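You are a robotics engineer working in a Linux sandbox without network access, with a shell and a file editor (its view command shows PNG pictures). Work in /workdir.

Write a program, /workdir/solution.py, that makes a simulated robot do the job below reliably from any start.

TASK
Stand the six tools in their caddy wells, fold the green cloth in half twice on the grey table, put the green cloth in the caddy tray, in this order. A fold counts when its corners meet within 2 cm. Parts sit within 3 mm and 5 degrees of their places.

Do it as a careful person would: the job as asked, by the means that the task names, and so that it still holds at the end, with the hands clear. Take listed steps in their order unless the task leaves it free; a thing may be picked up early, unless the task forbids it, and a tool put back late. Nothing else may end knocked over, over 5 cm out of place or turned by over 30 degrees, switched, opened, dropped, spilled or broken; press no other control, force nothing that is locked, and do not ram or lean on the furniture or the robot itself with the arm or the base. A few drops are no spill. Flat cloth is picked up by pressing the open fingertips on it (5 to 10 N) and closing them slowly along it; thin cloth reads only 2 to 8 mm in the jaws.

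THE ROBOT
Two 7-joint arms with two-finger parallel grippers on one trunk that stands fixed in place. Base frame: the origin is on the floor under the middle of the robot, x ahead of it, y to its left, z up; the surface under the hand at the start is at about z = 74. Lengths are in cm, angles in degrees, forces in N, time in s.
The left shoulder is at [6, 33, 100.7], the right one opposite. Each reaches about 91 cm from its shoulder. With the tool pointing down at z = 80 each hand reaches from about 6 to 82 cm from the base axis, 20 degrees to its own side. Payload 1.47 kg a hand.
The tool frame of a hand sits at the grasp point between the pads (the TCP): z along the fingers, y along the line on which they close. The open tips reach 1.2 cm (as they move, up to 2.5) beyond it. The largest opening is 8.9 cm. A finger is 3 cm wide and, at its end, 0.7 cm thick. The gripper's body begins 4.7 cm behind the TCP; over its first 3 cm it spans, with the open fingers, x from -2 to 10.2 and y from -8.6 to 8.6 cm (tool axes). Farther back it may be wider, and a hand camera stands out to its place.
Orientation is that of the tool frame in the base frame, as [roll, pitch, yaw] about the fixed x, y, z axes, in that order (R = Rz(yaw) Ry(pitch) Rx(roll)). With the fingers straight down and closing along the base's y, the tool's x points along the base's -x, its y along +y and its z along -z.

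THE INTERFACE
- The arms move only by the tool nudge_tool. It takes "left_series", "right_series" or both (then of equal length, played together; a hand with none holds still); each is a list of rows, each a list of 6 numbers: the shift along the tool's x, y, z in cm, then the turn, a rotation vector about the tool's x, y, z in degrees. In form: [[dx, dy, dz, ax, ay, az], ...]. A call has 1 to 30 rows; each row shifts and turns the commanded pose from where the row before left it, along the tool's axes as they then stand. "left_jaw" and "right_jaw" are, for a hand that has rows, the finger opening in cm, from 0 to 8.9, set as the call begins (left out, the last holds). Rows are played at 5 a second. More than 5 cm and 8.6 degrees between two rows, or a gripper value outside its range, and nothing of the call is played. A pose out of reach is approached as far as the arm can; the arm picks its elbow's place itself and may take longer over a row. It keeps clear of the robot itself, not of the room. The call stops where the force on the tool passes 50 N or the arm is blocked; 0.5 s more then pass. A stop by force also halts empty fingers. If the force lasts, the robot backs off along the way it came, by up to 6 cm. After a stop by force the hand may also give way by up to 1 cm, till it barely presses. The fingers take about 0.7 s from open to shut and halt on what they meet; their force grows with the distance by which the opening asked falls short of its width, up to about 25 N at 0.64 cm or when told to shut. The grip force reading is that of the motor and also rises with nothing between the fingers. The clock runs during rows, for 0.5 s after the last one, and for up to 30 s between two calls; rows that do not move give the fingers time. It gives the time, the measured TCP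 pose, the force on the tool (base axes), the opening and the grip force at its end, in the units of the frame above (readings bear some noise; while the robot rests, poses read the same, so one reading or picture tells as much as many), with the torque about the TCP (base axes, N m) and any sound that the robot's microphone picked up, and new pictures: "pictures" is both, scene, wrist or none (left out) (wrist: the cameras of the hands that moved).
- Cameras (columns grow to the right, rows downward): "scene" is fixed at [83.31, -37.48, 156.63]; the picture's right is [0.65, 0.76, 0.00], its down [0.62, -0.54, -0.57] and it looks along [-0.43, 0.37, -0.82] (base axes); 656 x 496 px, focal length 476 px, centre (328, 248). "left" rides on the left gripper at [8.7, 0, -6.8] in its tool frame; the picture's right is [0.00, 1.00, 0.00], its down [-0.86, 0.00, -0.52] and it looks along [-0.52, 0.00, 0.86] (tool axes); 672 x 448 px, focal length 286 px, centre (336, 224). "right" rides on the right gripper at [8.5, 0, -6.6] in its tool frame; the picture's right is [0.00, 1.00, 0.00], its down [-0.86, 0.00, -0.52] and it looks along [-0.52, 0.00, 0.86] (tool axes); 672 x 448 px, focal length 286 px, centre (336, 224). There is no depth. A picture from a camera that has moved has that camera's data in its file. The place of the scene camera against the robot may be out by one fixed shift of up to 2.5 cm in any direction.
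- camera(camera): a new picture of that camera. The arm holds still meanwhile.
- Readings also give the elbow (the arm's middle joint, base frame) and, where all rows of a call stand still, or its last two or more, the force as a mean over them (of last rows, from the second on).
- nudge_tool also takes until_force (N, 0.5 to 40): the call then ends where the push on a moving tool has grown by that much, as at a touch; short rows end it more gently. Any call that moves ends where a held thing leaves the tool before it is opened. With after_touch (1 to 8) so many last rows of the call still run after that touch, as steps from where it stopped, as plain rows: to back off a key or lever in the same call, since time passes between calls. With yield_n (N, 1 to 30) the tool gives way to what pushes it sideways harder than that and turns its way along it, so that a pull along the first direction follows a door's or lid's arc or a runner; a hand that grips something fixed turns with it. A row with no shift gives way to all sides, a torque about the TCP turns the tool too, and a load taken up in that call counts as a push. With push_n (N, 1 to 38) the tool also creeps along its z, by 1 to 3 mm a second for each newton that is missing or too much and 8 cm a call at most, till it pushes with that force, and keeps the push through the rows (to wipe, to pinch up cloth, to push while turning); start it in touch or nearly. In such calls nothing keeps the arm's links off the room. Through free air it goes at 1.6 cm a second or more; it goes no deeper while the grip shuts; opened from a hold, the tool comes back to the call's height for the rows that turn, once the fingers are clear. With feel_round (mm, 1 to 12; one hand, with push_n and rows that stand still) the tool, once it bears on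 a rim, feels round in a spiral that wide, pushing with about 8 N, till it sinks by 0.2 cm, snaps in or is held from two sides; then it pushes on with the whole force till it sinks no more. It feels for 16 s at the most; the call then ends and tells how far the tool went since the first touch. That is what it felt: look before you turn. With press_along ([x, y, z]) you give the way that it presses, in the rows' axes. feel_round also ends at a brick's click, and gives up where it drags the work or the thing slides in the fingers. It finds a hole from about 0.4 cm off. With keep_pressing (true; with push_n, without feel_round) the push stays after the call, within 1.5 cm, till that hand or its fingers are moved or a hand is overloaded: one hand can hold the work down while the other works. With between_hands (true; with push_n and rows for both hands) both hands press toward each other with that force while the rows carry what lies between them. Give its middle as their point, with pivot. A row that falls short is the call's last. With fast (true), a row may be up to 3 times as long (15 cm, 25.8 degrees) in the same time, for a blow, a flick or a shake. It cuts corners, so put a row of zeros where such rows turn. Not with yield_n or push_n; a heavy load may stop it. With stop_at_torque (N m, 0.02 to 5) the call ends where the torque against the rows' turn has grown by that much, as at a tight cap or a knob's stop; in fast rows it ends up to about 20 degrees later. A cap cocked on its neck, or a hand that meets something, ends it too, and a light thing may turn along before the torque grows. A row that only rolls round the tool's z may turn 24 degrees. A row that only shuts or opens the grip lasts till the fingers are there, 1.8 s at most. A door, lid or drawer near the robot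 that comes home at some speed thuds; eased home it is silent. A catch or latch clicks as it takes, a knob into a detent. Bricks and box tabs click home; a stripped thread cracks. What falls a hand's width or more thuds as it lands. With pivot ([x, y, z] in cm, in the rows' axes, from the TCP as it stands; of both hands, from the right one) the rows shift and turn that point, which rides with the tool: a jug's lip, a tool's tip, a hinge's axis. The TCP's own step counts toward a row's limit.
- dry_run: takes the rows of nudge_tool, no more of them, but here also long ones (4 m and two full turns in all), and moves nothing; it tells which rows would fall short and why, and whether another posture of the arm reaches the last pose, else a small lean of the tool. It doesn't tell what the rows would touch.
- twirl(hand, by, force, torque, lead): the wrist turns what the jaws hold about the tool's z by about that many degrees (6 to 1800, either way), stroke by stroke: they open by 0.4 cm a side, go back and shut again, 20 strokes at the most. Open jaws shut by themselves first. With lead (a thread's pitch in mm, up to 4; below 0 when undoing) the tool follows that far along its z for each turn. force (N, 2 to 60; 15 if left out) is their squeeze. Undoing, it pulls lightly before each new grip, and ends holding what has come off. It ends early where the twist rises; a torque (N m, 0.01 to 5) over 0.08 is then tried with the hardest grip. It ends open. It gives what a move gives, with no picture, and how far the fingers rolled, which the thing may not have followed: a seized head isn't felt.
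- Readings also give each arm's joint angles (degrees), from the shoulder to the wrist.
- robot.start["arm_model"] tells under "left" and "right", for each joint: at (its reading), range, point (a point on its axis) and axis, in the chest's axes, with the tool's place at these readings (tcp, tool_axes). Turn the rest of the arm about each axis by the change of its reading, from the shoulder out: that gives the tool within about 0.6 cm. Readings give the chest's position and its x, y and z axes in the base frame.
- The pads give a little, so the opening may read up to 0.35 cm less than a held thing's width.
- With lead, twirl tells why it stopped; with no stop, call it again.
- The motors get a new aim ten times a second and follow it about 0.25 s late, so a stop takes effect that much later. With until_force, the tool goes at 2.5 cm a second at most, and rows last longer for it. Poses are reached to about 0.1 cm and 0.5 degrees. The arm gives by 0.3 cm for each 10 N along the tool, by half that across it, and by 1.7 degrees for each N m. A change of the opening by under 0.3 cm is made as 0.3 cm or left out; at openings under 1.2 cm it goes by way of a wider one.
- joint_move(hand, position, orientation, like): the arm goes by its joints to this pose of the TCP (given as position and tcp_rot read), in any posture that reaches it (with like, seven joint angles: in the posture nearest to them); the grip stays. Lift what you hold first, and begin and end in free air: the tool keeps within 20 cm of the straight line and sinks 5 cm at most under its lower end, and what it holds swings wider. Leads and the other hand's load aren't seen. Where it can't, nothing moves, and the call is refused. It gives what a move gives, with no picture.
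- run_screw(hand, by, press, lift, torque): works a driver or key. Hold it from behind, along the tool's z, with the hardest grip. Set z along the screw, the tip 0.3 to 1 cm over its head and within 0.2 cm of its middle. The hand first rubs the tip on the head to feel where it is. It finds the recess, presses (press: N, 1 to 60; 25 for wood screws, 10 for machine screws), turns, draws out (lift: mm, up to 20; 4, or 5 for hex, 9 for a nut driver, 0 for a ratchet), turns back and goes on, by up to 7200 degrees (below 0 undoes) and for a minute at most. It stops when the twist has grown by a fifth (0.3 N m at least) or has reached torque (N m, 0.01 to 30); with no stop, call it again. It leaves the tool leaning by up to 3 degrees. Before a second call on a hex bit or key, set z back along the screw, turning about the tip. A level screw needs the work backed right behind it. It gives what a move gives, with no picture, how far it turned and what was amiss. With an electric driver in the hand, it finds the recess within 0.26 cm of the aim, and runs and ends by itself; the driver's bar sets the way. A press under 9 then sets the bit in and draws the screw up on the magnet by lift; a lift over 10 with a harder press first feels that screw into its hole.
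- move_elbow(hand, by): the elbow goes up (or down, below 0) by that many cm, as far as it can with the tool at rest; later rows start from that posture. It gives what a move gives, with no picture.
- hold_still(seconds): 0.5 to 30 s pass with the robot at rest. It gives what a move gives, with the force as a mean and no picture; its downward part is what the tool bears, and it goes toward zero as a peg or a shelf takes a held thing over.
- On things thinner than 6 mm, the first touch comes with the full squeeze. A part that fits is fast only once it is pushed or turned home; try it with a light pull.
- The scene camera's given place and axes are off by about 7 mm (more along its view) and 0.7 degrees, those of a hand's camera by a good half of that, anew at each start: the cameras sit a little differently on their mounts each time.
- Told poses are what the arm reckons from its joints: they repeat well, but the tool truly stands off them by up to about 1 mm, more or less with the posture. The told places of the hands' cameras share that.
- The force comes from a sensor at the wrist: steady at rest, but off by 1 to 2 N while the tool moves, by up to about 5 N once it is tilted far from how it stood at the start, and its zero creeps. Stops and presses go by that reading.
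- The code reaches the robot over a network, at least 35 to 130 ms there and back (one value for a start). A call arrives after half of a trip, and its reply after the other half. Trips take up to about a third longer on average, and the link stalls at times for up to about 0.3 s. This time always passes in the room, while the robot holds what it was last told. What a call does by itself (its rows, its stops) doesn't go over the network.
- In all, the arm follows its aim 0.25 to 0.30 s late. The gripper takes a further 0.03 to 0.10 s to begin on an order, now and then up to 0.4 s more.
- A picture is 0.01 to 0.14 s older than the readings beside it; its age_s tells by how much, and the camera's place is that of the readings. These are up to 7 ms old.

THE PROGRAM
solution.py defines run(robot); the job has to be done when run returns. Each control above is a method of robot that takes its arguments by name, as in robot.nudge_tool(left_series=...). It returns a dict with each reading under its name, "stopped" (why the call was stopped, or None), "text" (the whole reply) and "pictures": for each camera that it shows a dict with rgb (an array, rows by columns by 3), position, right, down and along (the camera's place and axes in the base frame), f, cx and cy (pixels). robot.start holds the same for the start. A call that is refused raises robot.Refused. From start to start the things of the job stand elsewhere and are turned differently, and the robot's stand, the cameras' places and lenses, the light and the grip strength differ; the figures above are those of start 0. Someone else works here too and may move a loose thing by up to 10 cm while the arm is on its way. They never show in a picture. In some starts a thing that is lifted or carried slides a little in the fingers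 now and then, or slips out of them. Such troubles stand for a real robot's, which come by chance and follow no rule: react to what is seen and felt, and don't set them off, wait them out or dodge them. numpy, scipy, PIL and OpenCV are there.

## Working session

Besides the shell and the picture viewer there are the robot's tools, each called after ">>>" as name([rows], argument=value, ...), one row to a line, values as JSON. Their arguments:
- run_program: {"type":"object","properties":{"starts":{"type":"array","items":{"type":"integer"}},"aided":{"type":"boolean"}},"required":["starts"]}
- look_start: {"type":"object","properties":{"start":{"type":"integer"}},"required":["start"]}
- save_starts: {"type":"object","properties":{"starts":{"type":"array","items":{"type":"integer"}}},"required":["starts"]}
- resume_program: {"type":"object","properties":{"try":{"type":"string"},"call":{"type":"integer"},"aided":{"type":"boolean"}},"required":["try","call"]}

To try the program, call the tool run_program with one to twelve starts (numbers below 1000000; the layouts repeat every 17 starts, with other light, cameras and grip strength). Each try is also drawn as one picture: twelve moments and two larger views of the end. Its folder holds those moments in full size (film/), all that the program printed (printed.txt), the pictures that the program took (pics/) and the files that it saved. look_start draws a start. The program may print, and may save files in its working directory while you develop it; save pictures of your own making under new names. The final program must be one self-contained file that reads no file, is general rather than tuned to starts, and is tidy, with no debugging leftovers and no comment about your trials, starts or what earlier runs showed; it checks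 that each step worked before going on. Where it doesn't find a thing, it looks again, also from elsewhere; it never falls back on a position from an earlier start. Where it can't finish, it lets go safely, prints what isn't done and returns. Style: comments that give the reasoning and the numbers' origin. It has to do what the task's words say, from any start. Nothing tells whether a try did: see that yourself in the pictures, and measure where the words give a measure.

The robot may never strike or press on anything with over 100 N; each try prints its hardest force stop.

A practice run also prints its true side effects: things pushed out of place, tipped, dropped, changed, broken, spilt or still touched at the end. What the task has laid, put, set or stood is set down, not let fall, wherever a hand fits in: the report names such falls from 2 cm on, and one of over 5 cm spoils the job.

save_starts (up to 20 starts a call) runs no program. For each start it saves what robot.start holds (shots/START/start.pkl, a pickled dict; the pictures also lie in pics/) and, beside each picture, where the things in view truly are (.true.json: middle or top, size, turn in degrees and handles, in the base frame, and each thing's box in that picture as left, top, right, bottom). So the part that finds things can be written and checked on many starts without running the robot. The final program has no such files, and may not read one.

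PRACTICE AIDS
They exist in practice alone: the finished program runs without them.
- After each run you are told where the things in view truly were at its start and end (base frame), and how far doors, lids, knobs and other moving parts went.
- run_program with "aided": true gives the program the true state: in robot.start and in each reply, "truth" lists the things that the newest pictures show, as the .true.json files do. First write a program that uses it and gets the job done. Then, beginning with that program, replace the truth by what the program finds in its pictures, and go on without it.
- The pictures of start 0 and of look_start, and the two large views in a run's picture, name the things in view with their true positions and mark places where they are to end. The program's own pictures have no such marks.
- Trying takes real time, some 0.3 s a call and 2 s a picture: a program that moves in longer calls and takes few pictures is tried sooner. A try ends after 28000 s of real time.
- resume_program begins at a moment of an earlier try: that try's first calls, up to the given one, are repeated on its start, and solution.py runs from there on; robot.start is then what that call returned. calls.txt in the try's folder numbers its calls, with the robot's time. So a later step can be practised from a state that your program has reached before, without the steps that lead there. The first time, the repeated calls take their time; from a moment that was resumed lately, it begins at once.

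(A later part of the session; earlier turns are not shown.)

```bash
cd /workdir && sed -n 1,400p src/cloth_do.py
```

```text
# ---------------------------------------------------------------------------
# Handling the cloth
# ---------------------------------------------------------------------------

AHEAD = np.array([1.0, 0.0])
RIGHT = np.array([0.0, -1.0])
LAY_YAWS = {"left": (0, 180), "right": (-330, -160)}  # the cameras keep off the caddy
STAND_BY = pose((34, 14), 102, 90)
EMPTY = 0.09  # fingers that close further than this have lost the cloth


class ClothHands:
    """Pinching, carrying and letting go, in the free part of the table to the right of the caddy."""

    def __init__(self, place):
        self.place, self.arms = place, place.arms
        self.held = {}  # for each hand that holds the cloth, the opening from which it pinched
        self.measure_room()
        self.where = np.array([45.0, self.line - 18])  # where to look for the cloth
        self.laid_at = None                            # the x of the side that was held last
        self.edge = None                               # the x of the table's near edge, once it has been felt

    def measure_room(self):
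        """The cloth is laid ahead of x = start and to the right of y = line.

        The left hand has to pass the caddy 3 cm inside that line, leaning over it where its arm is too short.
        """
        place = self.place
        self.balls = np.vstack([place.caddy.rim()] + [tool.balls() for tool in place.tools if tool.foot is not None])
        self.start = max(place.table.near + 4, 25)
        self.line = min(place.caddy.corners()[:, 1].min() - 2.8, -11)
        while min(hand_clearance(in_reach("left", pose((x, self.line - 3), TABLE + 1, yaw)), 3, self.balls)
                  for x in self.start + np.arange(0, 36, 2) for yaw in (0, 90, 180)) < 1.2:
            self.line -= 0.5
        log('work area', self.start, self.line)  # DEV

    def look(self, folds=0):
        """The cloth's outline from straight above, by the right hand's camera; whole, if that can be had."""
        place, z = self.place, (112.0, 104.0, 98.0)[folds]
        elsewhere = [(45, self.line - 22), place.caddy.middle, (62, self.line - 22), (42, self.line - 45)]
        for attempt in range(6):
            for hand in HANDS:
                place.straighten(hand)
            outside = place.caddy.outside(self.where)
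            if outside < 6 or self.where[1] > -12:
                place.park("left")
            elif self.arms.pose("left")[1] < STAND_BY[1] - 3:
                place.go(left=place.way_to("left", STAND_BY))
            view = place.look("right", aimed(on_level(self.where, TABLE), z, -180, tilt=18, off=17))
            outline = Outline(view, (TABLE if outside > 0 else FLOOR) + 0.12 * 2 ** folds)
            if outline.area > 40:
                self.where = outline.middle
                if outline.whole or attempt >= 2:
                    return outline
                z = min(z + 6, 118)
            elif elsewhere:
                self.where, z = np.array(elsewhere.pop(0)), 114
        raise GiveUp("I can't find the cloth")

    def was_held(self, point):
        return self.laid_at is not None and abs(point[0] - self.laid_at) < 6

    def pinch_pose(self, hand, point, closing, opening, partner=None, level=TABLE, shift=(0, 0)):
        """The best pose for a pinch at the point that closes along the heading: its merit, and the pose.

        Out of easy reach the hand leans, but only about the closing line, so that both fingers
        bear on the cloth; they do so with their inner corners then. `partner` is the other
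        hand's point, and `shift` how far this one is to slide.
        """
        side = towards(closing + 90)
        side *= np.sign(side @ (point - SHOULDER[hand][:2]))
        options = []
        for turn in (90, -90):
            yaw, room = free_yaw(hand, point, closing + turn)
            for lean in range(0, 30, 2):
                p = pose(point + 1.3 * min(lean / 6, 1) * side, level, yaw, lean * side)
                if reach_left_over(hand, p) > 1:
                    break
            way = np.linspace(p, p + pose(shift, 0, 0), 1 + int(np.linalg.norm(shift)))
            clearance = min(hand_clearance(q, opening, self.balls) for q in way)
            merit = -0.08 * lean - 0.15 * max(35 - room, 0) - 10 * max(0.8 - clearance, 0)
            merit -= 5 * max(1 - reach_left_over(hand, p), 0) + 5 * max(1 - self.place.table.inside(point), 0)
            merit -= 2 * max(18.5 - dist(point - 8.6 * towards(yaw), SHOULDER[OTHER[hand]][:2]), 0)  # the camera's room
            if partner is not None:
                # Neither the camera nor the forearm may come near the other hand.
                merit -= 0.4 * max(19 - dist(point - 8 * towards(yaw), partner), 0)
                arm = np.linspace(SHOULDER[hand][:2], point, 20)
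                merit -= 0.7 * max(15 - np.linalg.norm(arm - partner, axis=1).min(), 0)
                yaw += wrap(-90 - heading(SIDE[hand] * (partner - point)))
            # To come side by side with the other, the hand shouldn't have to twist the cloth.
            options.append((merit - 0.01 * abs(yaw - np.clip(yaw, *LAY_YAWS[hand])), p))
        return max(options, key=lambda option: option[0])

    def touch_down(self, poses, before, opening):
        """Set the open fingers on the cloth at the poses (by hand), if it still lies as the outline `before` shows."""
        place = self.place
        between, ways = np.mean([p[:2] for p in poses.values()], axis=0), {}
        for hand, p in poses.items():
            # Two hands do their turning 7 cm farther out, where their cameras can't meet.
            out = pose(p[:2] + 7 * unit(p[:2] - between), CLEAR, p[3], p[4:])
            way = place.way_to(hand, out)
            ways[hand] = [in_reach(hand, q, 1) for q in (way[0], way[-1], at_height(p, CLEAR), at_height(p, TABLE + 11))]
        place.go(**ways, jaw=opening, rest=1, look=True)
        for hand, p in poses.items():
            self.check_unmoved(hand, before, p[:2])
        DEV_pinch(self, poses)  # DEV
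        self.sink(poses, opening)

    def check_unmoved(self, hand, before, point):
        agreement = before.agreement(Outline(self.place.view(hand), before.z), point)
        log('  same', hand, agreement)  # DEV
        if agreement < 0.75:
            raise Setback("the cloth isn't where it was")

    def sink(self, poses, opening):
        arms = self.arms
        over = {hand: at_height(p, p[2] + 2.5) for hand, p in poses.items()}
        arms.move(**over, jaw=opening, step=1.5, until_force=4)
        if any(dist(arms.pose(hand)[:2], p[:2]) > 0.6 or arms.pose(hand)[2] > p[2] + 3.5 for hand, p in over.items()):
            raise Setback("a hand doesn't get to the cloth")
        depth = 0.5 + TIP - finger_tips(opening)
        arms.move(**{hand: at_height(p, p[2] - depth) for hand, p in poses.items()}, step=0.45, until_force=3)

    def slide(self, shifts, push):
        """Move the hands over the table while they press on it."""
        self.arms.move(**{hand: self.arms.pose(hand) + pose(shift, 0, 0) for hand, shift in shifts.items()},
                       step=0.6, push_n=push)

    def pinch(self, poses, before, tries, slack=None, slowly=False, thickest=OPEN):
        """Pinch the cloth up, with each (opening, push) of the tries in turn till the fingers hold it.

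        Empty fingers shut to under 0.15 cm; cloth keeps them 0.2 or more apart.
        With `slack`, each hand first slides that far.
        """
        arms = self.arms
        self.touch_down(poses, before, tries[0][0])
        for attempt, (opening, push) in enumerate(tries, 1):
            if attempt > 1:
                self.sink(poses, opening)
            arms.stay(poses, 2, push_n=push)
            if slack:
                self.slide({hand: slack[hand] for hand in poses}, push)
            for jaw in (*np.arange(opening - 0.5, 1.4, -0.5), 0) if slowly else (0,):
                arms.stay(poses, 1, jaw=jaw, push_n=push)
            log('  GRIP', opening, push, *[arms.gap(hand) for hand in poses])  # DEV
            missed = [hand for hand in poses if not 0.18 <= arms.gap(hand) <= thickest]
            if missed:
                # Opened on the cloth, the fingers spread out again what they've gathered.
                missed = list(poses) if attempt == len(tries) else missed
                arms.stay(missed, 1, jaw=opening, push_n=push)
            arms.move(**{hand: at_height(arms.pose(hand), p[2] + 1.5) for hand, p in poses.items()}, step=1)
            self.held.update({hand: opening for hand in poses if hand not in missed and arms.gap(hand) >= EMPTY})
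            poses = {hand: p for hand, p in poses.items() if hand not in self.held}
            if not poses:
                return
        if self.held:
            self.press_open(6)
        self.rise(poses)
        raise Setback("the fingers didn't get a good pinch")

    def carry(self, **move):
        """A move with the cloth in the fingers."""
        self.place.go(**move)
        self.check_grip()

    def check_grip(self):
        if any(self.arms.gap(hand) < EMPTY for hand in self.held):
            raise Setback("the cloth slipped out")

    def rise(self, hands):
        self.arms.move(**{hand: in_reach(hand, self.arms.pose(hand) + pose((0, 0), 4, 0), 1) for hand in hands}, step=1.5)

    def release(self, way=np.zeros(2), opening=3.0):
        """Open, draw the fingers off the cloth along `way`, and rise."""
        hands, self.held = list(self.held), {}
        if hands:
            self.arms.stay(hands, jaw=opening)
            self.arms.move(**{hand: in_reach(hand, self.arms.pose(hand) + pose(way, 0.2, 0), 1) for hand in hands}, step=1.5)
            self.rise(hands)

    def press_open(self, push, strokes=None):
        """Let go by undoing the pinch: the fingers open while they bear on the cloth, and may stroke it flat."""
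        arms, held = self.arms, self.held
        arms.move(**{hand: at_height(arms.pose(hand), TABLE - 0.5) for hand in held}, step=0.45, until_force=1.5)
        arms.stay(held, 1, push_n=push)
        arms.stay(held, 1, jaw=max(held.values()), push_n=push)
        self.held = {}
        if strokes:
            self.slide(strokes, 2)
        self.rise(held)

    def put_down(self):
        """After a setback: set down what is still held, so that it doesn't fall, and let go."""
        arms, ways = self.arms, {}
        for hand in self.held:
            p = arms.pose(hand)
            if p[2] > TABLE + 4 and arms.gap(hand) >= EMPTY:
                xy = np.array([self.start + 6, self.line - 5 - 15 * (hand == "right" and len(ways))])
                high = TABLE + 44 if self.place.caddy.outside(p[:2]) < 4 else p[2]
                # It sinks with a drag toward the robot, so that it isn't crumpled.
                ways[hand] = [in_reach(hand, pose(*way, p[3]))
                              for way in ((p, high), (xy + 20 * AHEAD + 3 * RIGHT, high), (xy, TABLE + 2))]
                self.where, self.laid_at = xy + 10 * AHEAD, None
        if len(ways) == 1:
            empty = OTHER[next(iter(ways))]
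            arms.move(**{empty: self.place.way_to(empty, PARKED[empty])})
        if ways:
            arms.move(**ways, step=3)
        self.release()

    def lift_side_by_side(self, x, y, z, spare):
        """Bring the left hand up to x, y, z and the right one beside it, `spare` closer; returns their yaws."""
        left, right = self.arms.pose("left"), self.arms.pose("right")
        apart, turn = dist(left[:2], right[:2]), wrap(-90 - heading(right[:2] - left[:2]))
        yaws = {hand: np.clip(p[3] + turn, *LAY_YAWS[hand]) for hand, p in zip(HANDS, (left, right))}
        ways = {"left": [], "right": []}
        for share, rise in ((0, 0.3), (0.25, 0.7), (0.5, 1), (0.75, 1), (1, 1)):
            xy = left[:2] + share * ((x, y) - left[:2])
            # The robot keeps its hands 19.5 cm apart.
            reach = max(apart - spare, min(apart, 20)) * towards(-90 - (1 - share) * turn)
            for hand, p, point in zip(HANDS, (left, right), (xy, xy + reach)):
                there = pose(point, p[2] + rise * (z - p[2]), p[3] + share * (yaws[hand] - p[3]))
                ways[hand].append(in_reach(hand, there))
        self.carry(**ways, step=3, rest=1)
        return yaws

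    def lay(self, ends, yaws, way, path, step):
        """Carry the cloth along a path of (distance from the hands' ends along `way`, height, lean)."""
        ways = {hand: [in_reach(hand, pose(xy + on * way, z, yaws[hand], -lean * way)) for on, z, lean in path]
                for hand, xy in ends.items()}
        self.carry(**{hand: poses[0] for hand, poses in ways.items()}, step=3, rest=2)
        self.carry(**{hand: poses[1:] for hand, poses in ways.items()}, step=step)

    def shift_into_reach(self, outline, point):
        """The least shift of the cloth, on the free table, that lets the left hand work upright at the point."""
        shifts = np.array(list(itertools.product(np.arange(-30, 31, 1.5), repeat=2)))
        edge, there = outline.points[::10] + shifts[:, None], point + shifts
        swept = np.min([self.place.caddy.outside(edge - share * shifts[:, None]).min(axis=1) for share in (0, 0.3, 0.6)], axis=0)
        trouble = np.maximum([np.linalg.norm(there - SHOULDER["left"][:2], axis=1) - 70,
                              5 - self.place.caddy.outside(there),
                              30 * (min(2, self.place.caddy.outside(outline.points).min()) - swept),
                              3 * (2 - self.place.table.inside(edge).min(axis=1)),
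                              3 * (edge[..., 0].max(axis=1) - self.start - 42)], 0)
        return shifts[np.argmin(np.linalg.norm(shifts, axis=1) + 4 * trouble.sum(axis=0))]

    def drag(self, outline, shift):
        """Slide the cloth over the table under two fingers, which press near the edge that leads."""
        way, options = unit(shift), []
        for on, aside in itertools.product(np.arange(-4, 24, 1.5), (0, -3, 3)):
            point = outline.centre + on * way + aside * across(way)
            if outline.covers(point + 2.8 * towards(np.arange(0, 360, 45)).T).all():
                options.append((on - abs(aside), point))
        for _, point in sorted(options, key=lambda option: -option[0]):
            merit, p = self.pinch_pose("right", point, heading(way) + 90, 3, shift=shift)
            if merit > -3:
                log('  DRAG', shift)  # DEV
                self.touch_down({"right": p}, outline, 3)
                self.arms.stay(["right"], 2, push_n=5)
                self.slide({"right": shift}, 5)
                self.rise(["right"])
                self.where, self.laid_at = outline.middle + shift, self.laid_at and self.laid_at + shift[0]
                return True
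        return False

    def stroke_out(self, outline, corner, inward):
        """Turn out a corner that is turned in on top: the shut fingers skim the cloth toward it and press it flat."""
        arms = self.arms
        p = self.pinch_pose("right", corner + 5.5 * inward, heading(inward), 0, shift=-5 * inward)[1]
        self.touch_down({"right": p}, outline, 0)
        start = arms.pose("right") + pose((0, 0), 0.2, 0)
        end = start - pose(4.9 * inward, 0, 0)
        arms.move(right=[start, end], step=0.6, rest=1)
        arms.move(right=at_height(end, TABLE - 0.5), step=0.3, until_force=3)
        arms.stay(["right"], 5, push_n=10)
        self.rise(["right"])

    def feel_edge(self):
        """Touch the table's near edge with the side of the shut fingers, 1.5 cm from their middle.

        It's rounded, so the camera places it to half a centimetre only.
        """
        place = self.place
        before = pose((place.table.near - 4.5, EDGE_Y), TABLE - 1.8, -180)
        way = [in_reach("right", p) for p in place.way_to("right", at_height(before, CLEAR))]
        place.go(right=way + [at_height(before, TABLE + 3)], jaw=0)
        place.go(right=before, step=1.5, until_force=4)
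        if self.arms.move(right=before + pose((5, 0), 0, 0), step=0.3, until_force=2):
            raise Setback("I can't feel the table's edge")
        self.edge = self.arms.pose("right")[0] + 1.5
        log('** edge', self.edge, place.table.near, self.arms.force('right'))  # DEV
        place.go(right=[before, at_height(before, TABLE + 5)], step=3)

    def tow(self, outline, way, opening, points, turns):
        """Slide the folded cloth under the right hand from the first point through the others, turned so far at each.

        Cloth grips cloth better than it does the table, so the layers go as one. The fingers
        stand wide apart along `way`, about the cloth's middle, so that the turn doesn't kink it.
        """
        def room(yaw):
            return min(yaw_room("right", point, yaw + turn) for point, turn in zip(points, turns))

        yaw = max(heading(way) + 90 + 180 * np.arange(-4, 2), key=room)
        self.touch_down({"right": in_reach("right", pose(points[0], TABLE, yaw), 1)}, outline, opening)
        self.arms.stay(["right"], push_n=4)
        z = self.arms.pose("right")[2]
        self.arms.move(right=[pose(point, z, yaw + turn) for point, turn in zip(points[1:], turns[1:])],
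                       step=1.2, turn=5, push_n=4)
        self.rise(["right"])
        self.where, self.laid_at = points[-1], None

    def take_overhang(self, outline, point, way, layers):
        """Grip by its faces what hangs over the table's edge, with the fingertips at the point and facing `way`.

        The lower finger comes up from under the drooping cloth, and then stays put while the other one closes.
        Returns the hand's yaw, at which its camera keeps off the robot's platform.
        """
        arms, place = self.arms, self.place
        yaw = free_yaw("right", point + 15 * way, heading(way) + 90)[0]

        def lower_tip_at(on, z, opening=6.0, lean=68):
            along, up = towards(lean - 90), towards(lean)
            on, z = np.array([on, z]) + opening / 2 * up + (TIP - finger_tips(opening)) * along
            return pose(point + on * way, TABLE + z, yaw, lean * way)

        place.go(right=place.way_to("right", lower_tip_at(4, 14, lean=10)), jaw=6, rest=1, look=True)
        self.check_unmoved("right", outline, point + 5 * way)
        place.go(right=[lower_tip_at(-2.5, 8, lean=40), lower_tip_at(-4.5, 1.5)], step=3)
        if not arms.move(right=[lower_tip_at(-4.5, -3), lower_tip_at(-0.2, -3), lower_tip_at(-0.1, -0.1)],
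                         step=1.2, until_force=4):
            arms.move(right=[arms.pose("right") - pose(5 * way, 0, 0), lower_tip_at(-5.5, 8, lean=40)], step=2)
            raise Setback("a finger met the table's edge")
        for opening in (3.7, 1.5, 0):
            arms.move(right=lower_tip_at(0, 0, opening), jaw=opening, step=1.2)
        DEV_shot(self, 'gripped %d' % layers)  # DEV
        # Flat layers read 0.13 cm each; a hem that has curled under adds as much again.
        if not 0.09 * layers < arms.gap("right") < 0.18 * layers:
            arms.move(right=lower_tip_at(0, 0.1, 3), jaw=3, step=1.2)
            arms.move(right=[lower_tip_at(-5, 1, 3), lower_tip_at(-5, 10, 3, 20)], step=2)
            raise Setback("the fingers didn't get all layers flat")
        self.held = {"right": 3.0}
        return yaw


# ---------------------------------------------------------------------------
# Spreading the cloth
#
# Cloth that hangs and is then laid down with a drag lies flat, and its own
# corners trail. So the heap is lifted by two tips and laid, then by the side
# that trailed, till it lies open.
# ---------------------------------------------------------------------------

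# A finger that stands on a thick part keeps the other off the cloth, so each try is wider and harder.
ON_A_HEAP = ((3.5, 6), (4.5, 10), (6, 12))
DOG_EAR = 0.95  # a corner that looks so blunt is turned in, by 2 cm or more


class Hold:
    """A way to take the cloth with both hands: at two tips of its outline, or by the straight side between them."""

    def __init__(self, hands, outline, a, b):
        self.hands, self.tips = hands, {"left": a, "right": b}
        self.apart, self.along = dist(a.point, b.point), unit(b.point - a.point)
        self.edge, self.inward = outline.between(a, b)
        bulge = np.abs((self.edge - a.point) @ self.inward).max()
        self.by_side = 26 < self.apart < CLOTH + 2.5 and bulge < 2.2
        # Best is one whole side of the cloth; a tip that was held last may be only a fold.
        self.worth = 0.15 * min(self.apart, 2 * CLOTH - self.apart)
        self.worth += self.by_side * (2 + 2 * np.exp(-((self.apart - CLOTH) / 2.5) ** 2 - (bulge / 2) ** 2))
        self.worth -= sum(0.7 * min(tip.doubt, 3) + 1.5 * hands.was_held(tip.point) for tip in (a, b))
        if self.by_side and outline.area < 0.7 * CLOTH ** 2 and hands.was_held(a.point) and hands.was_held(b.point):
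            self.worth -= 4  # a doubled cloth stays doubled for as long as it's held by its crease
        if self.by_side and outline.area > 0.85 * CLOTH ** 2:
            # An edge that is turned in opens only where it trails, so the cloth is held across its shorter way.
            self.worth += np.clip(CLOTH - 0.5 - Box(outline.points, self.inward).length, 0, 1.5)

    def plan(self, shift=np.zeros(2)):
        """How easy the harder pinch and both are, and their poses, were the cloth shifted so."""
        find = self.side_pose if self.by_side else self.tip_pose
        merits, poses = zip(*(find(hand, self.tips[hand], self.tips[OTHER[hand]], shift) for hand in HANDS))
        return min(merits), sum(merits), dict(zip(HANDS, poses))

    def tip_pose(self, hand, tip, other, shift):
        """A pinch just inside a tip, best with its crease nearly along the line that halves the tip.

        A crease across the tip stays in the cloth as a dog-ear, so such a pinch is set deeper.
        """
        options = []
        for turn in (25, -25, 0, 45, -45, 70, -70, 90):
            depth = np.clip(0.6 + 1.9 / np.tan(np.radians(tip.angle / 2)), 2.7 + abs(turn) / 60, 4.3)
            merit, p = self.hands.pinch_pose(hand, tip.point + depth * tip.inward + shift, heading(tip.inward) + 90 + turn,
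                                             3.5, other and other.point + 3 * other.inward + shift)
            options.append((merit - 1.5 * ((abs(turn) - 20) / 70) ** 2, p))
        return max(options, key=lambda option: option[0])

    def side_pose(self, hand, tip, other, shift):
        """A pinch that closes along the edge, so that it doesn't turn the edge in, and spares the corner.

        The two are 23 cm apart; a sharp tip is made of two layers and gets the wider berth.
```

```bash
cd /workdir && sed -n 400,790p src/cloth_do.py
```

```text
        The two are 23 cm apart; a sharp tip is made of two layers and gets the wider berth.
        """
        onward = SIDE[hand] * self.along
        inset = (self.apart - 23) * np.clip(0.5 + (other.angle - tip.angle) / 250, 0.35, 0.65)
        on_edge = self.edge[np.abs((self.edge - tip.point) @ onward - inset) < 1.5].mean(axis=0) + shift
        for depth in (0.8, 1.8):
            merit, p = self.hands.pinch_pose(hand, on_edge + depth * self.inward, heading(onward), 3.2, on_edge + 23 * onward)
            if np.linalg.norm(p[4:]) < 3 or p[4:] @ self.inward > 0:
                break
        return merit, p


class Spreading:
    def __init__(self, hands):
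        self.hands, self.arms = hands, hands.arms
        self.chance = np.random.default_rng(0)
        self.widest, self.luck, self.drags = 0.0, 0.0, 0
        self.allowed = 1.15  # by how much ripples may shorten a side of the open cloth
        self.stroked = []    # how blunt the dog-ear was before each stroke since the last lay
        self.pinches = 0     # the tries at the first fold since the last lay

    def lies_open(self, outline, box, lenient):
        if outline.area < 0.92 * CLOTH ** 2 or np.abs(box.size - CLOTH).max() > 1.5 or box.misfit > 2.5:
            return False
        _, blunt, sides = box.corners()
        log('   flaw', sides, blunt, self.allowed)  # DEV
        # A pinch that was undone leaves a harmless ripple on the middle line.
        return lenient or blunt.max() < DOG_EAR and CLOTH - sides.min() < self.allowed + min(self.pinches, 1)

    def dog_ear(self, outline, box):
        """The bluntest of the corners that trailed, if it's turned in: how blunt, where, and the way into the cloth."""
        if outline.area > 0.85 * CLOTH ** 2 and np.abs(box.size - CLOTH).max() < 4:
            corners, blunt, _ = box.corners()
            for k in np.argsort(-blunt):
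                if DOG_EAR <= blunt[k] < 3 and not self.hands.was_held(box.to_base(corners[k])):
                    return blunt[k], box.to_base(corners[k]), -unit(np.sign(corners[k]) @ box.axes)
        return None

    def step(self, outline, box):
        """Lay the cloth out once more, or first turn out a dog-ear, or bring the cloth to where both hands can."""
        hidden = None
        if ear := self.dog_ear(outline, box):
            blunt, corner, inward = ear
            log('  EAR', blunt, corner, self.stroked)  # DEV
            # One that a stroke leaves as it was lies underneath, where its crease keeps it. The cloth is turned over then.
            if self.stroked and abs(blunt - self.stroked[-1]) < 0.3:
                hidden = corner
            elif len(self.stroked) < 3:
                self.stroked.append(blunt)
                self.hands.stroke_out(outline, corner, inward)
                return
        # Lays that open it no further may keep the same fold in it, so then the choice is varied.
        self.luck = 0.0 if outline.area > self.widest + 30 else min(self.luck + 0.25, 1.5)
        self.widest = max(self.widest, outline.area)
        hold, poses, shift = self.choose(outline, hidden)
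        self.drags = self.drags + 1 if shift is not None else 0
        if shift is not None and self.hands.drag(outline, shift):
            return
        # Each lay of a cloth that is open already may turn a corner in, so less is asked each time.
        self.allowed = min(self.allowed + 0.15 * (outline.area > 0.92 * CLOTH ** 2), 1.6)
        self.stroked, self.pinches = [], 0
        if shift is not None or hold is None:
            self.fetch(outline)
        else:
            self.lay_out(outline, hold, poses, turn_over=hidden is not None)

    def choose(self, outline, trailing):
        """The hold that promises most, its poses, and the shift that the cloth needs first, if any.

        The point `trailing`, if one is given, should end on the side that trails.
        """
        hands, options = self.hands, []
        on_caddy = hands.place.caddy.outside(outline.points).min() < -3
        for a, b in itertools.permutations([] if on_caddy else outline.corners, 2):
            if dist(a.point, b.point) > 19 and abs(wrap(heading(b.point - a.point) + 100)) < 100:
                hold = Hold(hands, outline, a, b)
                worth = hold.worth + self.luck * self.chance.normal()
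                if trailing is not None and hold.by_side and (trailing - a.point) @ hold.inward > CLOTH / 2:
                    worth += 10
                least, ease, poses = hold.plan()
                if least > -4:
                    options.append((worth + ease, hold, poses, None))
                if ease < -2 and self.drags < 2:
                    shift = hands.shift_into_reach(outline, poses["left"][:2])
                    least, ease, poses = hold.plan(shift)
                    if least > -4 and np.linalg.norm(shift) > 2:
                        options.append((worth + ease - 1.5 - 0.05 * np.linalg.norm(shift), hold, poses, shift))
        for o in sorted(options, key=lambda o: -o[0])[:3]: log('  hold', '%.1f' % o[0], o[1].tips['left'].point, o[1].tips['right'].point, o[1].by_side, '%.1f' % o[1].worth, o[3])  # DEV
        return max(options, key=lambda option: option[0], default=(0, None, None, None))[1:]

    def lay_out(self, outline, hold, poses, turn_over):
        """Hang the cloth taut between the hands and lay it away from the robot or toward it."""
        hands, arms = self.hands, self.arms
        if hold.by_side:
            # The inner fingers would pull the edge taut between them and slip, so it's given slack.
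            hands.pinch(poses, outline, ((3.2, 6), (4.2, 8)), slack={hand: 1.2 * SIDE[hand] * hold.along for hand in HANDS})
        else:
            hands.pinch(poses, outline, ON_A_HEAP)
        overhang = 5.2 if hold.by_side else 3.0
        # Held by a side it's laid the same way up as a rule, else that side stays turned in.
        way = -1 if hold.by_side and (hold.inward @ across(hold.along) > 0) != turn_over else 1
        y = hands.line - overhang
        yaws = hands.lift_side_by_side(hands.start + (4 if way > 0 else 22), y, TABLE + 35, 0.5 if hold.by_side else 2)
        wide = arms.pose("right")
        wide[1] = y - 44
        arms.move(right=wide, step=0.35, until_force=1.5)
        hands.check_grip()
        apart = dist(arms.pose("left")[:3], arms.pose("right")[:3]) - 0.6
        # Held along a side it hangs 30 cm deep, held across (38 cm apart) 22 cm. Then it
        # will lie as a triangle, and the left hand has to get at its corner again.
        hang = np.interp(apart, (31, 38), (29.5, 23))
        way = -1 if apart > 28.5 else way
        log('STRETCH', apart, arms.gap('left'), arms.gap('right'), way, 'side' if hold.by_side else 'tips', 'FLIP' * turn_over)  # DEV
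        x = hands.start + (hang + 4) * (way > 0)
        path = [(-hang - 4, hang + 2), (-hang - 1, hang - 1), (-hang / 2, hang / 2 - 0.5), (0, 3.3)]
        ends = {"left": np.array([x, y]), "right": np.array([x, y - apart])}
        hands.lay(ends, yaws, way * AHEAD, [(on, TABLE + z, 0) for on, z in path], step=2.5)
        # Each corner sticks down out of its pinch. It's set down with a move toward the other hand, so that it's laid outward.
        landing = ((2, {"left": 0.8, "right": 3.3}), (0, {"left": 0.6, "right": 0.6}))
        hands.carry(**{hand: [in_reach(hand, pose(ends[hand] + sway * RIGHT, TABLE + z[hand], yaws[hand])) for sway, z in landing]
                       for hand in HANDS}, step=1)
        hands.press_open(3, {hand: 1.5 * way * AHEAD - SIDE[hand] * (overhang - 2.7) * RIGHT for hand in HANDS})
        hands.where, hands.laid_at = np.array([x - way * hang / 2, y - apart / 2]), x

    def fetch(self, outline):
        """With the right hand alone, lift the cloth by a tip and draw it out toward the left hand."""
        hands, caddy, options = self.hands, self.hands.place.caddy, []
        spots = [(tip.point + 3 * tip.inward, tip.inward, min(tip.doubt, 3)) for tip in outline.corners]
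        spots += [(edge + 3 * unit(outline.centre - edge), outline.centre - edge, 6) for edge in outline.points[::20]]
        for point, inward, doubt in spots:
            level = caddy.level(point)
            if outline.covers(point) and all(caddy.level(point + 3 * way) == level for way in towards(np.arange(0, 360, 45)).T):
                for turn in (90, 50, 130):
                    merit, p = hands.pinch_pose("right", point, heading(inward) + turn, 4.2, level=level)
                    if merit > -4:
                        options.append((merit - doubt + 0.5 * self.chance.normal(), p))
        if not options:
            raise GiveUp("I can't get at the cloth")
        p = max(options, key=lambda option: option[0])[1]
        log('  FETCH')  # DEV
        hands.place.park("left")
        hands.pinch({"right": p}, outline, ON_A_HEAP)
        # By a corner it hangs 42 cm deep.
        hands.carry(right=in_reach("right", at_height(p, TABLE + 45)), step=3)
        end = np.array([hands.start + 7, hands.line - 4])
        hands.lay({"right": end}, {"right": np.clip(p[3], -300, -240)}, -RIGHT,
                  [(-40, TABLE + 45, 0), (-40, TABLE + 39, 0), (-20, TABLE + 17, 0), (-2, TABLE + 2, 0), (0, TABLE + 1, 0)], step=3)
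        hands.press_open(3)
        hands.where, hands.laid_at, self.widest = end + 18 * RIGHT, None, 0.0


# ---------------------------------------------------------------------------
# Folding the cloth and putting it in the tray
#
# Lifted by its middle line, the cloth's halves hang together; laid down with a
# drag, their corners trail together.
# ---------------------------------------------------------------------------

# Opening, push and the thickest pinch that is taken, for each try at the first fold. A pinch of
# more than two layers (0.38 cm) has gathered more on one side than on the other and shifts the crease.
FOLD_PINCHES = ((3.8, 9, 0.38), (3.3, 10, 0.38), (4.5, 8, OPEN))
LAST_REDO = 1500  # s on the robot's clock, after which a rough fold is no longer undone
TIME_UP = 2000    # s, after which nothing more is tried
DIAGONAL = 21.8  # of the twice folded cloth, whose bends take up 0.3 cm of each side
EDGE_Y = -55.5   # where the right hand gets under the table's edge: the robot's platform ends at y = -48
FAR_PARKED = pose((22, 62), 104, 150)


class ClothWork:
    def __init__(self, place):
        self.place, self.arms = place, place.arms
        self.hands = ClothHands(place)
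        self.spreading = Spreading(self.hands)
        self.folds, self.fold_way = 0, RIGHT  # the folds made so far, and the way that the last one faces
        self.rough = False                    # whether a fold was kept although it didn't look true

    def middle_line(self, box):
        """The middles of the open cloth's left and right sides."""
        log('  square', np.array([heading(box.way), box.length, box.width, box.misfit]), *DEV_square(self, box.middle, box.way))  # DEV
        corners = box.corners()[0]
        ends = []
        for side, (near, far) in ((-1, corners[:2, 1]), (1, corners[:1:-1, 1])):
            # Ripples lie where it was held, so the middle is reckoned from the end that trailed.
            held = sum(end * self.hands.was_held(box.to_base((0, end * box.width / 2))) for end in (-1, 1))
            along = (near + far) / 2 + 0.15 + 0.45 * held * max(CLOTH - (far - near), 0)
            ends.append(box.to_base((box.edge(0, side, along, 2.5), along)))
        DEV_aim(self, ends)  # DEV
        return ends

    def lay_fold(self, ends, yaws, way):
        """Lay the hanging halves along `way`, so that the hands end at `ends`, and let go.

        They hang 14 cm. An 8 cm drag on their edges turns both backward, and the lean tips the fold over forward.
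        """
        path = ((-26, 17.5, 0), (-25, 14.2, 0), (-17, 12.3, 0), (-13.5, 11, 0), (-2, 1.8, 20), (0, 0.8, 20))
        self.hands.lay(ends, yaws, way, [(on, TABLE + z, lean) for on, z, lean in path], step=2)
        self.hands.release(2.5 * way, opening=1.5)
        self.hands.where, self.hands.laid_at = np.mean(list(ends.values()), axis=0) - 7 * way, None
        self.folds, self.fold_way = self.folds + 1, way

    def fold_once(self, outline, box):
        """Both hands lift the middle line by its ends."""
        hands, ends = self.hands, self.middle_line(box)
        line = unit(ends[1] - ends[0])
        opening, push, thickest = FOLD_PINCHES[self.spreading.pinches % len(FOLD_PINCHES)]
        merits, poses = zip(*(hands.pinch_pose(hand, end + 1.3 * SIDE[hand] * line, heading(line) + 90, opening, other)
                              for hand, end, other in zip(HANDS, ends, ends[::-1])))
        log('  fold merits', merits)  # DEV
        if min(merits) < -2.5:
            shift = hands.shift_into_reach(outline, ends[0])
            if np.linalg.norm(shift) < 1 or not hands.drag(outline, shift):
                self.spreading.step(outline, box)
            return
        self.spreading.pinches += 1
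        hands.pinch(dict(zip(HANDS, poses)), outline, [(opening, push)], slowly=True, thickest=thickest)
        apart = dist(self.arms.pose("left")[:2], self.arms.pose("right")[:2]) - 0.2
        x, y = max(hands.start + 6, 39 + 0.4 * (hands.line + 11)), hands.line - 3
        yaws = hands.lift_side_by_side(x + 26, y, TABLE + 17.5, spare=0.2)
        self.lay_fold({"left": np.array([x, y]), "right": np.array([x, y - apart])}, yaws, -AHEAD)
        hands.laid_at = x

    def at_edge(self, end, inward, overhang):
        """Where to grip, if the cloth's `end` hangs about that far over the table's edge, at the right place."""
        if self.hands.edge is None:
            self.hands.feel_edge()
        over = self.hands.edge - end[0]
        point = end + inward * (over - 0.2) / max(inward[0], 0.1)
        log('  at edge', over, heading(inward), point)  # DEV
        if abs(over - overhang) < 0.4 and abs(heading(inward)) < 12 and abs(point[1] - EDGE_Y) < 2.5:
            return point
        return None

    def fold_again(self, outline, box):
        """Take one short side by its faces and carry it over onto the other."""
        hands, way = self.hands, -across(box.way)
        line = 5.5 - box.length / 2  # held farther from them, the open corners tuck under
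        far = box.to_base((line, box.edge(1, -1, line, 4)))
        end = far - (CLOTH - 0.2) * way  # reckoned from the other end, since an overhang droops
        point = self.at_edge(end, way, 1.75)
        if point is None:
            middle = (far + end) / 2 - line * box.way
            goal = np.array([hands.edge - 1.65 + (CLOTH - 0.2) / 2, EDGE_Y - line])
            hands.tow(outline, way, 8.5, [middle, goal], [0, -wrap(heading(way))])
            self.fold_way = -RIGHT
            return
        yaw = hands.take_overhang(outline, point, way, layers=2)
        # The fingertips go round the middle line: how far on and how high (in radii), how far aside, and the
        # lean. The creased side droops beside them; they come down from that side, so that it's laid out flat.
        middle = (far + end) / 2
        radius = dist(middle, point)
        arc = ((-0.9, 0.35, 0, 45), (-0.55, 0.75, 0.25, 15), (0, 0.97, 1.25, -20), (0.5, 0.82, 2.5, -40),
               (0.79, 0.54, 2.5, -40), (0.93, 0.3, 0.25, -40), (1, 0.14, 0, -40))
        hands.carry(right=[pose(middle + on * radius * way + aside * box.way, TABLE + z * radius, yaw, lean * way)
                           for on, z, aside, lean in arc], step=2, rest=1)
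        hands.release(4 * way, opening=2)
        hands.where, self.folds, self.fold_way = middle + CLOTH / 4 * way, 2, -way

    def tray_plan(self, hang):
        """The best way to lay the cloth, which hangs so deep by its four corners, along a diagonal of the tray.

        Its lower tip is drawn in over the rim, which turns that tip backward, and the hand ends by the wells.
        Layers that bend at the fingers slide on each other. So the cloth is laid the same way up as it was
        gripped, and the hand leans toward it as far as there's room.
        """
        hands, caddy, options = self.hands, self.place.caddy, []
        tray = caddy.to_base(TRAY_MIDDLE)
        for side, lean, low in itertools.product((45, 135), (40, 30, 20, 10, 0), (1.6, 2.1, 2.6)):
            way = towards(caddy.yaw + side)
            tip, yaw = tray - DIAGONAL / 2 * way, free_yaw("right", tray, heading(way) - 90)[0]
            # From where the tip is to lie: the distance, the height over the tray's floor and the share of the lean.
            path = ((-7, hang + 3.5, 0), (-6.5, hang + 0.6, 0), (-2, hang + 0.3, 0), (2, hang - 0.8, 0.3),
                    (7, hang - 5, 0.7), (hang - 4.8, 6.3, 1), (hang - 0.7 * low, low, 1), (hang + 1, low + 2, 1))
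            poses = [in_reach("right", pose(tip + on * way, FLOOR + z, yaw, -share * lean * way), 1.5)
                     for on, z, share in path]
            clearance = min(hand_clearance(p, 1.8, hands.balls) for p in poses[-3:])
            room = min(yaw_room("right", wrist(p), yaw) for p in poses)
            merit = 8 * min(clearance, 0.6) + 0.15 * min(room, 30) - 0.3 * low
            merit -= 0.04 * (poses[-1][4:] @ way) + 0.1 * abs(poses[-1][4:] @ across(way))
            merit -= 0.03 * np.linalg.norm(poses[0][4:]) + sum(max(1 - reach_left_over("right", p), 0) for p in poses)
            options.append((merit, poses, way, (side, lean, low, round(clearance, 2), round(room))))
        merit, poses, way, clearance = max(options, key=lambda option: option[0])
        log('** tray plan', round(merit, 1), clearance, poses[0], poses[-2])  # DEV
        return poses, way

    def put_in_tray(self, outline, box):
        """Grip the four corners by their faces, so that they stay together, and lay the cloth in the tray."""
        place, hands = self.place, self.hands
        way = unit(box.way - across(box.way))  # from the corners to the cloth's former middle
        end = box.to_base(box.corner(1, -1)[0]) - DIAGONAL * way
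        point = self.at_edge(end, way, 2.8)
        if point is None:
            # While it turns, its corners keep off the shirts that lie on the right.
            turn, goal = -wrap(heading(way)), np.array([hands.edge - 2.6 + 9.5, EDGE_Y])
            start = end + 9.5 * way
            via = (start + goal) / 2 - abs(turn) / 30 * RIGHT
            hands.tow(outline, way, 6, [start, via, goal], [0, 0.45 * turn, turn])
            self.fold_way = towards(45)
            return
        place.check_caddy()
        hands.measure_room()
        hang = DIAGONAL - dist(point, end)
        poses, drawn = self.tray_plan(hang)
        place.go(left=place.way_to("left", FAR_PARKED))
        yaw = hands.take_overhang(outline, point, way, layers=4)
        high = CLEAR + hang
        lift = ((1.5, 4, 50), (5, 11, 25), (9, 18, 5), (12, 23, 0), (14, high - TABLE, 0))
        hands.carry(right=[pose(point + on * way, TABLE + z, yaw, lean * way) for on, z, lean in lift], step=2)
        # With the elbow out, as it is from the grip, the arm wouldn't get across to the tray.
        place.raise_elbow("right")
        via = pose((46, -22), high, np.clip(poses[0][3], -270, -150))
        hands.carry(right=[via, in_reach("right", pose(poses[0], high, poses[0][3]), 1.5), poses[0]], step=2.5, turn=6, rest=4)
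        hands.carry(right=poses[1:-1], step=1.5, rest=1)
        DEV_shot(self, 'laid')  # DEV
        self.arms.stay(["right"], jaw=1.8)
        hands.held = {}
        place.go(right=[poses[-1], at_height(poses[-1], CLEAR)], step=1.5)
        hands.where, self.fold_way = place.caddy.to_base(TRAY_MIDDLE), towards(heading(drawn) + 225)

    def looks_true(self, outline, box):
        """Whether the folded cloth's outline is that of layers whose corners lie together.

        A layer that ends 1.2 cm short leaves the other 0.6 cm longer than the 15.9 cm of
        a true half. One that lies askew widens the open side and notches its corner.
        """
        _, blunt, sides = box.corners()
        log('** sides', self.folds, sides, blunt, DEV_layers(self, box))  # DEV
        if outline.points[:, 0].min() < self.place.table.near + 0.5:
            return True  # it droops over the table's edge, and was measured before it was slid there
        if self.folds == 1:
            return (np.abs(sides[1::2] - 15.9).max() < 0.6 and sides[0] < 32.8 and blunt[:2].max() < 0.85
                    and outline.area < 512)
        return np.abs(sides - 16.1).max() < 1.05

    def keeps_folds(self, outline, box, lenient):
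        """Whether to go on with the cloth as it lies folded."""
        if np.abs(box.size - (CLOTH / 2, CLOTH / self.folds)).max() > 2.5 or box.misfit > 3.2:
            return False
        local = self.place.caddy.to_own(outline.points) - TRAY_MIDDLE
        if self.in_caddy(box) and np.abs(local).max() > TRAY_HALF + 1.5:
            return False  # it hangs over the tray's rim
        true = self.looks_true(outline, box)
        self.rough |= not true
        return true or lenient

    def in_caddy(self, box):
        return self.place.caddy.outside(box.middle) < 0

    def step(self, setbacks):
        """Look at the cloth and do what it needs next; returns whether it lies folded in the tray."""
        outline = self.hands.look(self.folds)
        box = outline.box(self.fold_way)
        lenient = self.arms.time() > LAST_REDO
        DEV_state(self, outline, box)  # DEV
        # After three setbacks running, the cloth is laid out anew.
        if self.folds and (setbacks >= 3 or not self.keeps_folds(outline, box, lenient)):
            self.folds, self.fold_way, self.rough, box = 0, RIGHT, False, outline.box(RIGHT)
        if self.folds == 2 and self.in_caddy(box):
            return True
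        if self.folds == 2:
            self.put_in_tray(outline, box)
        elif self.folds == 1:
            self.fold_again(outline, box)
        elif setbacks < 3 and self.spreading.lies_open(outline, box, lenient):
            self.fold_once(outline, box)
        else:
            self.spreading.step(outline, box)
        return False

    def run(self):
        setbacks = 0
        while self.arms.time() < TIME_UP and setbacks < 12:
            try:
                for hand in HANDS if setbacks > 1 else ():
                    self.place.straighten(hand, anyway=True)
                if self.step(setbacks):
                    return
                setbacks = 0
            except Setback as setback:
                log('SETBACK', setback)  # DEV
                setbacks += 1
                self.hands.put_down()
        raise GiveUp("the cloth won't lie as it should")
```

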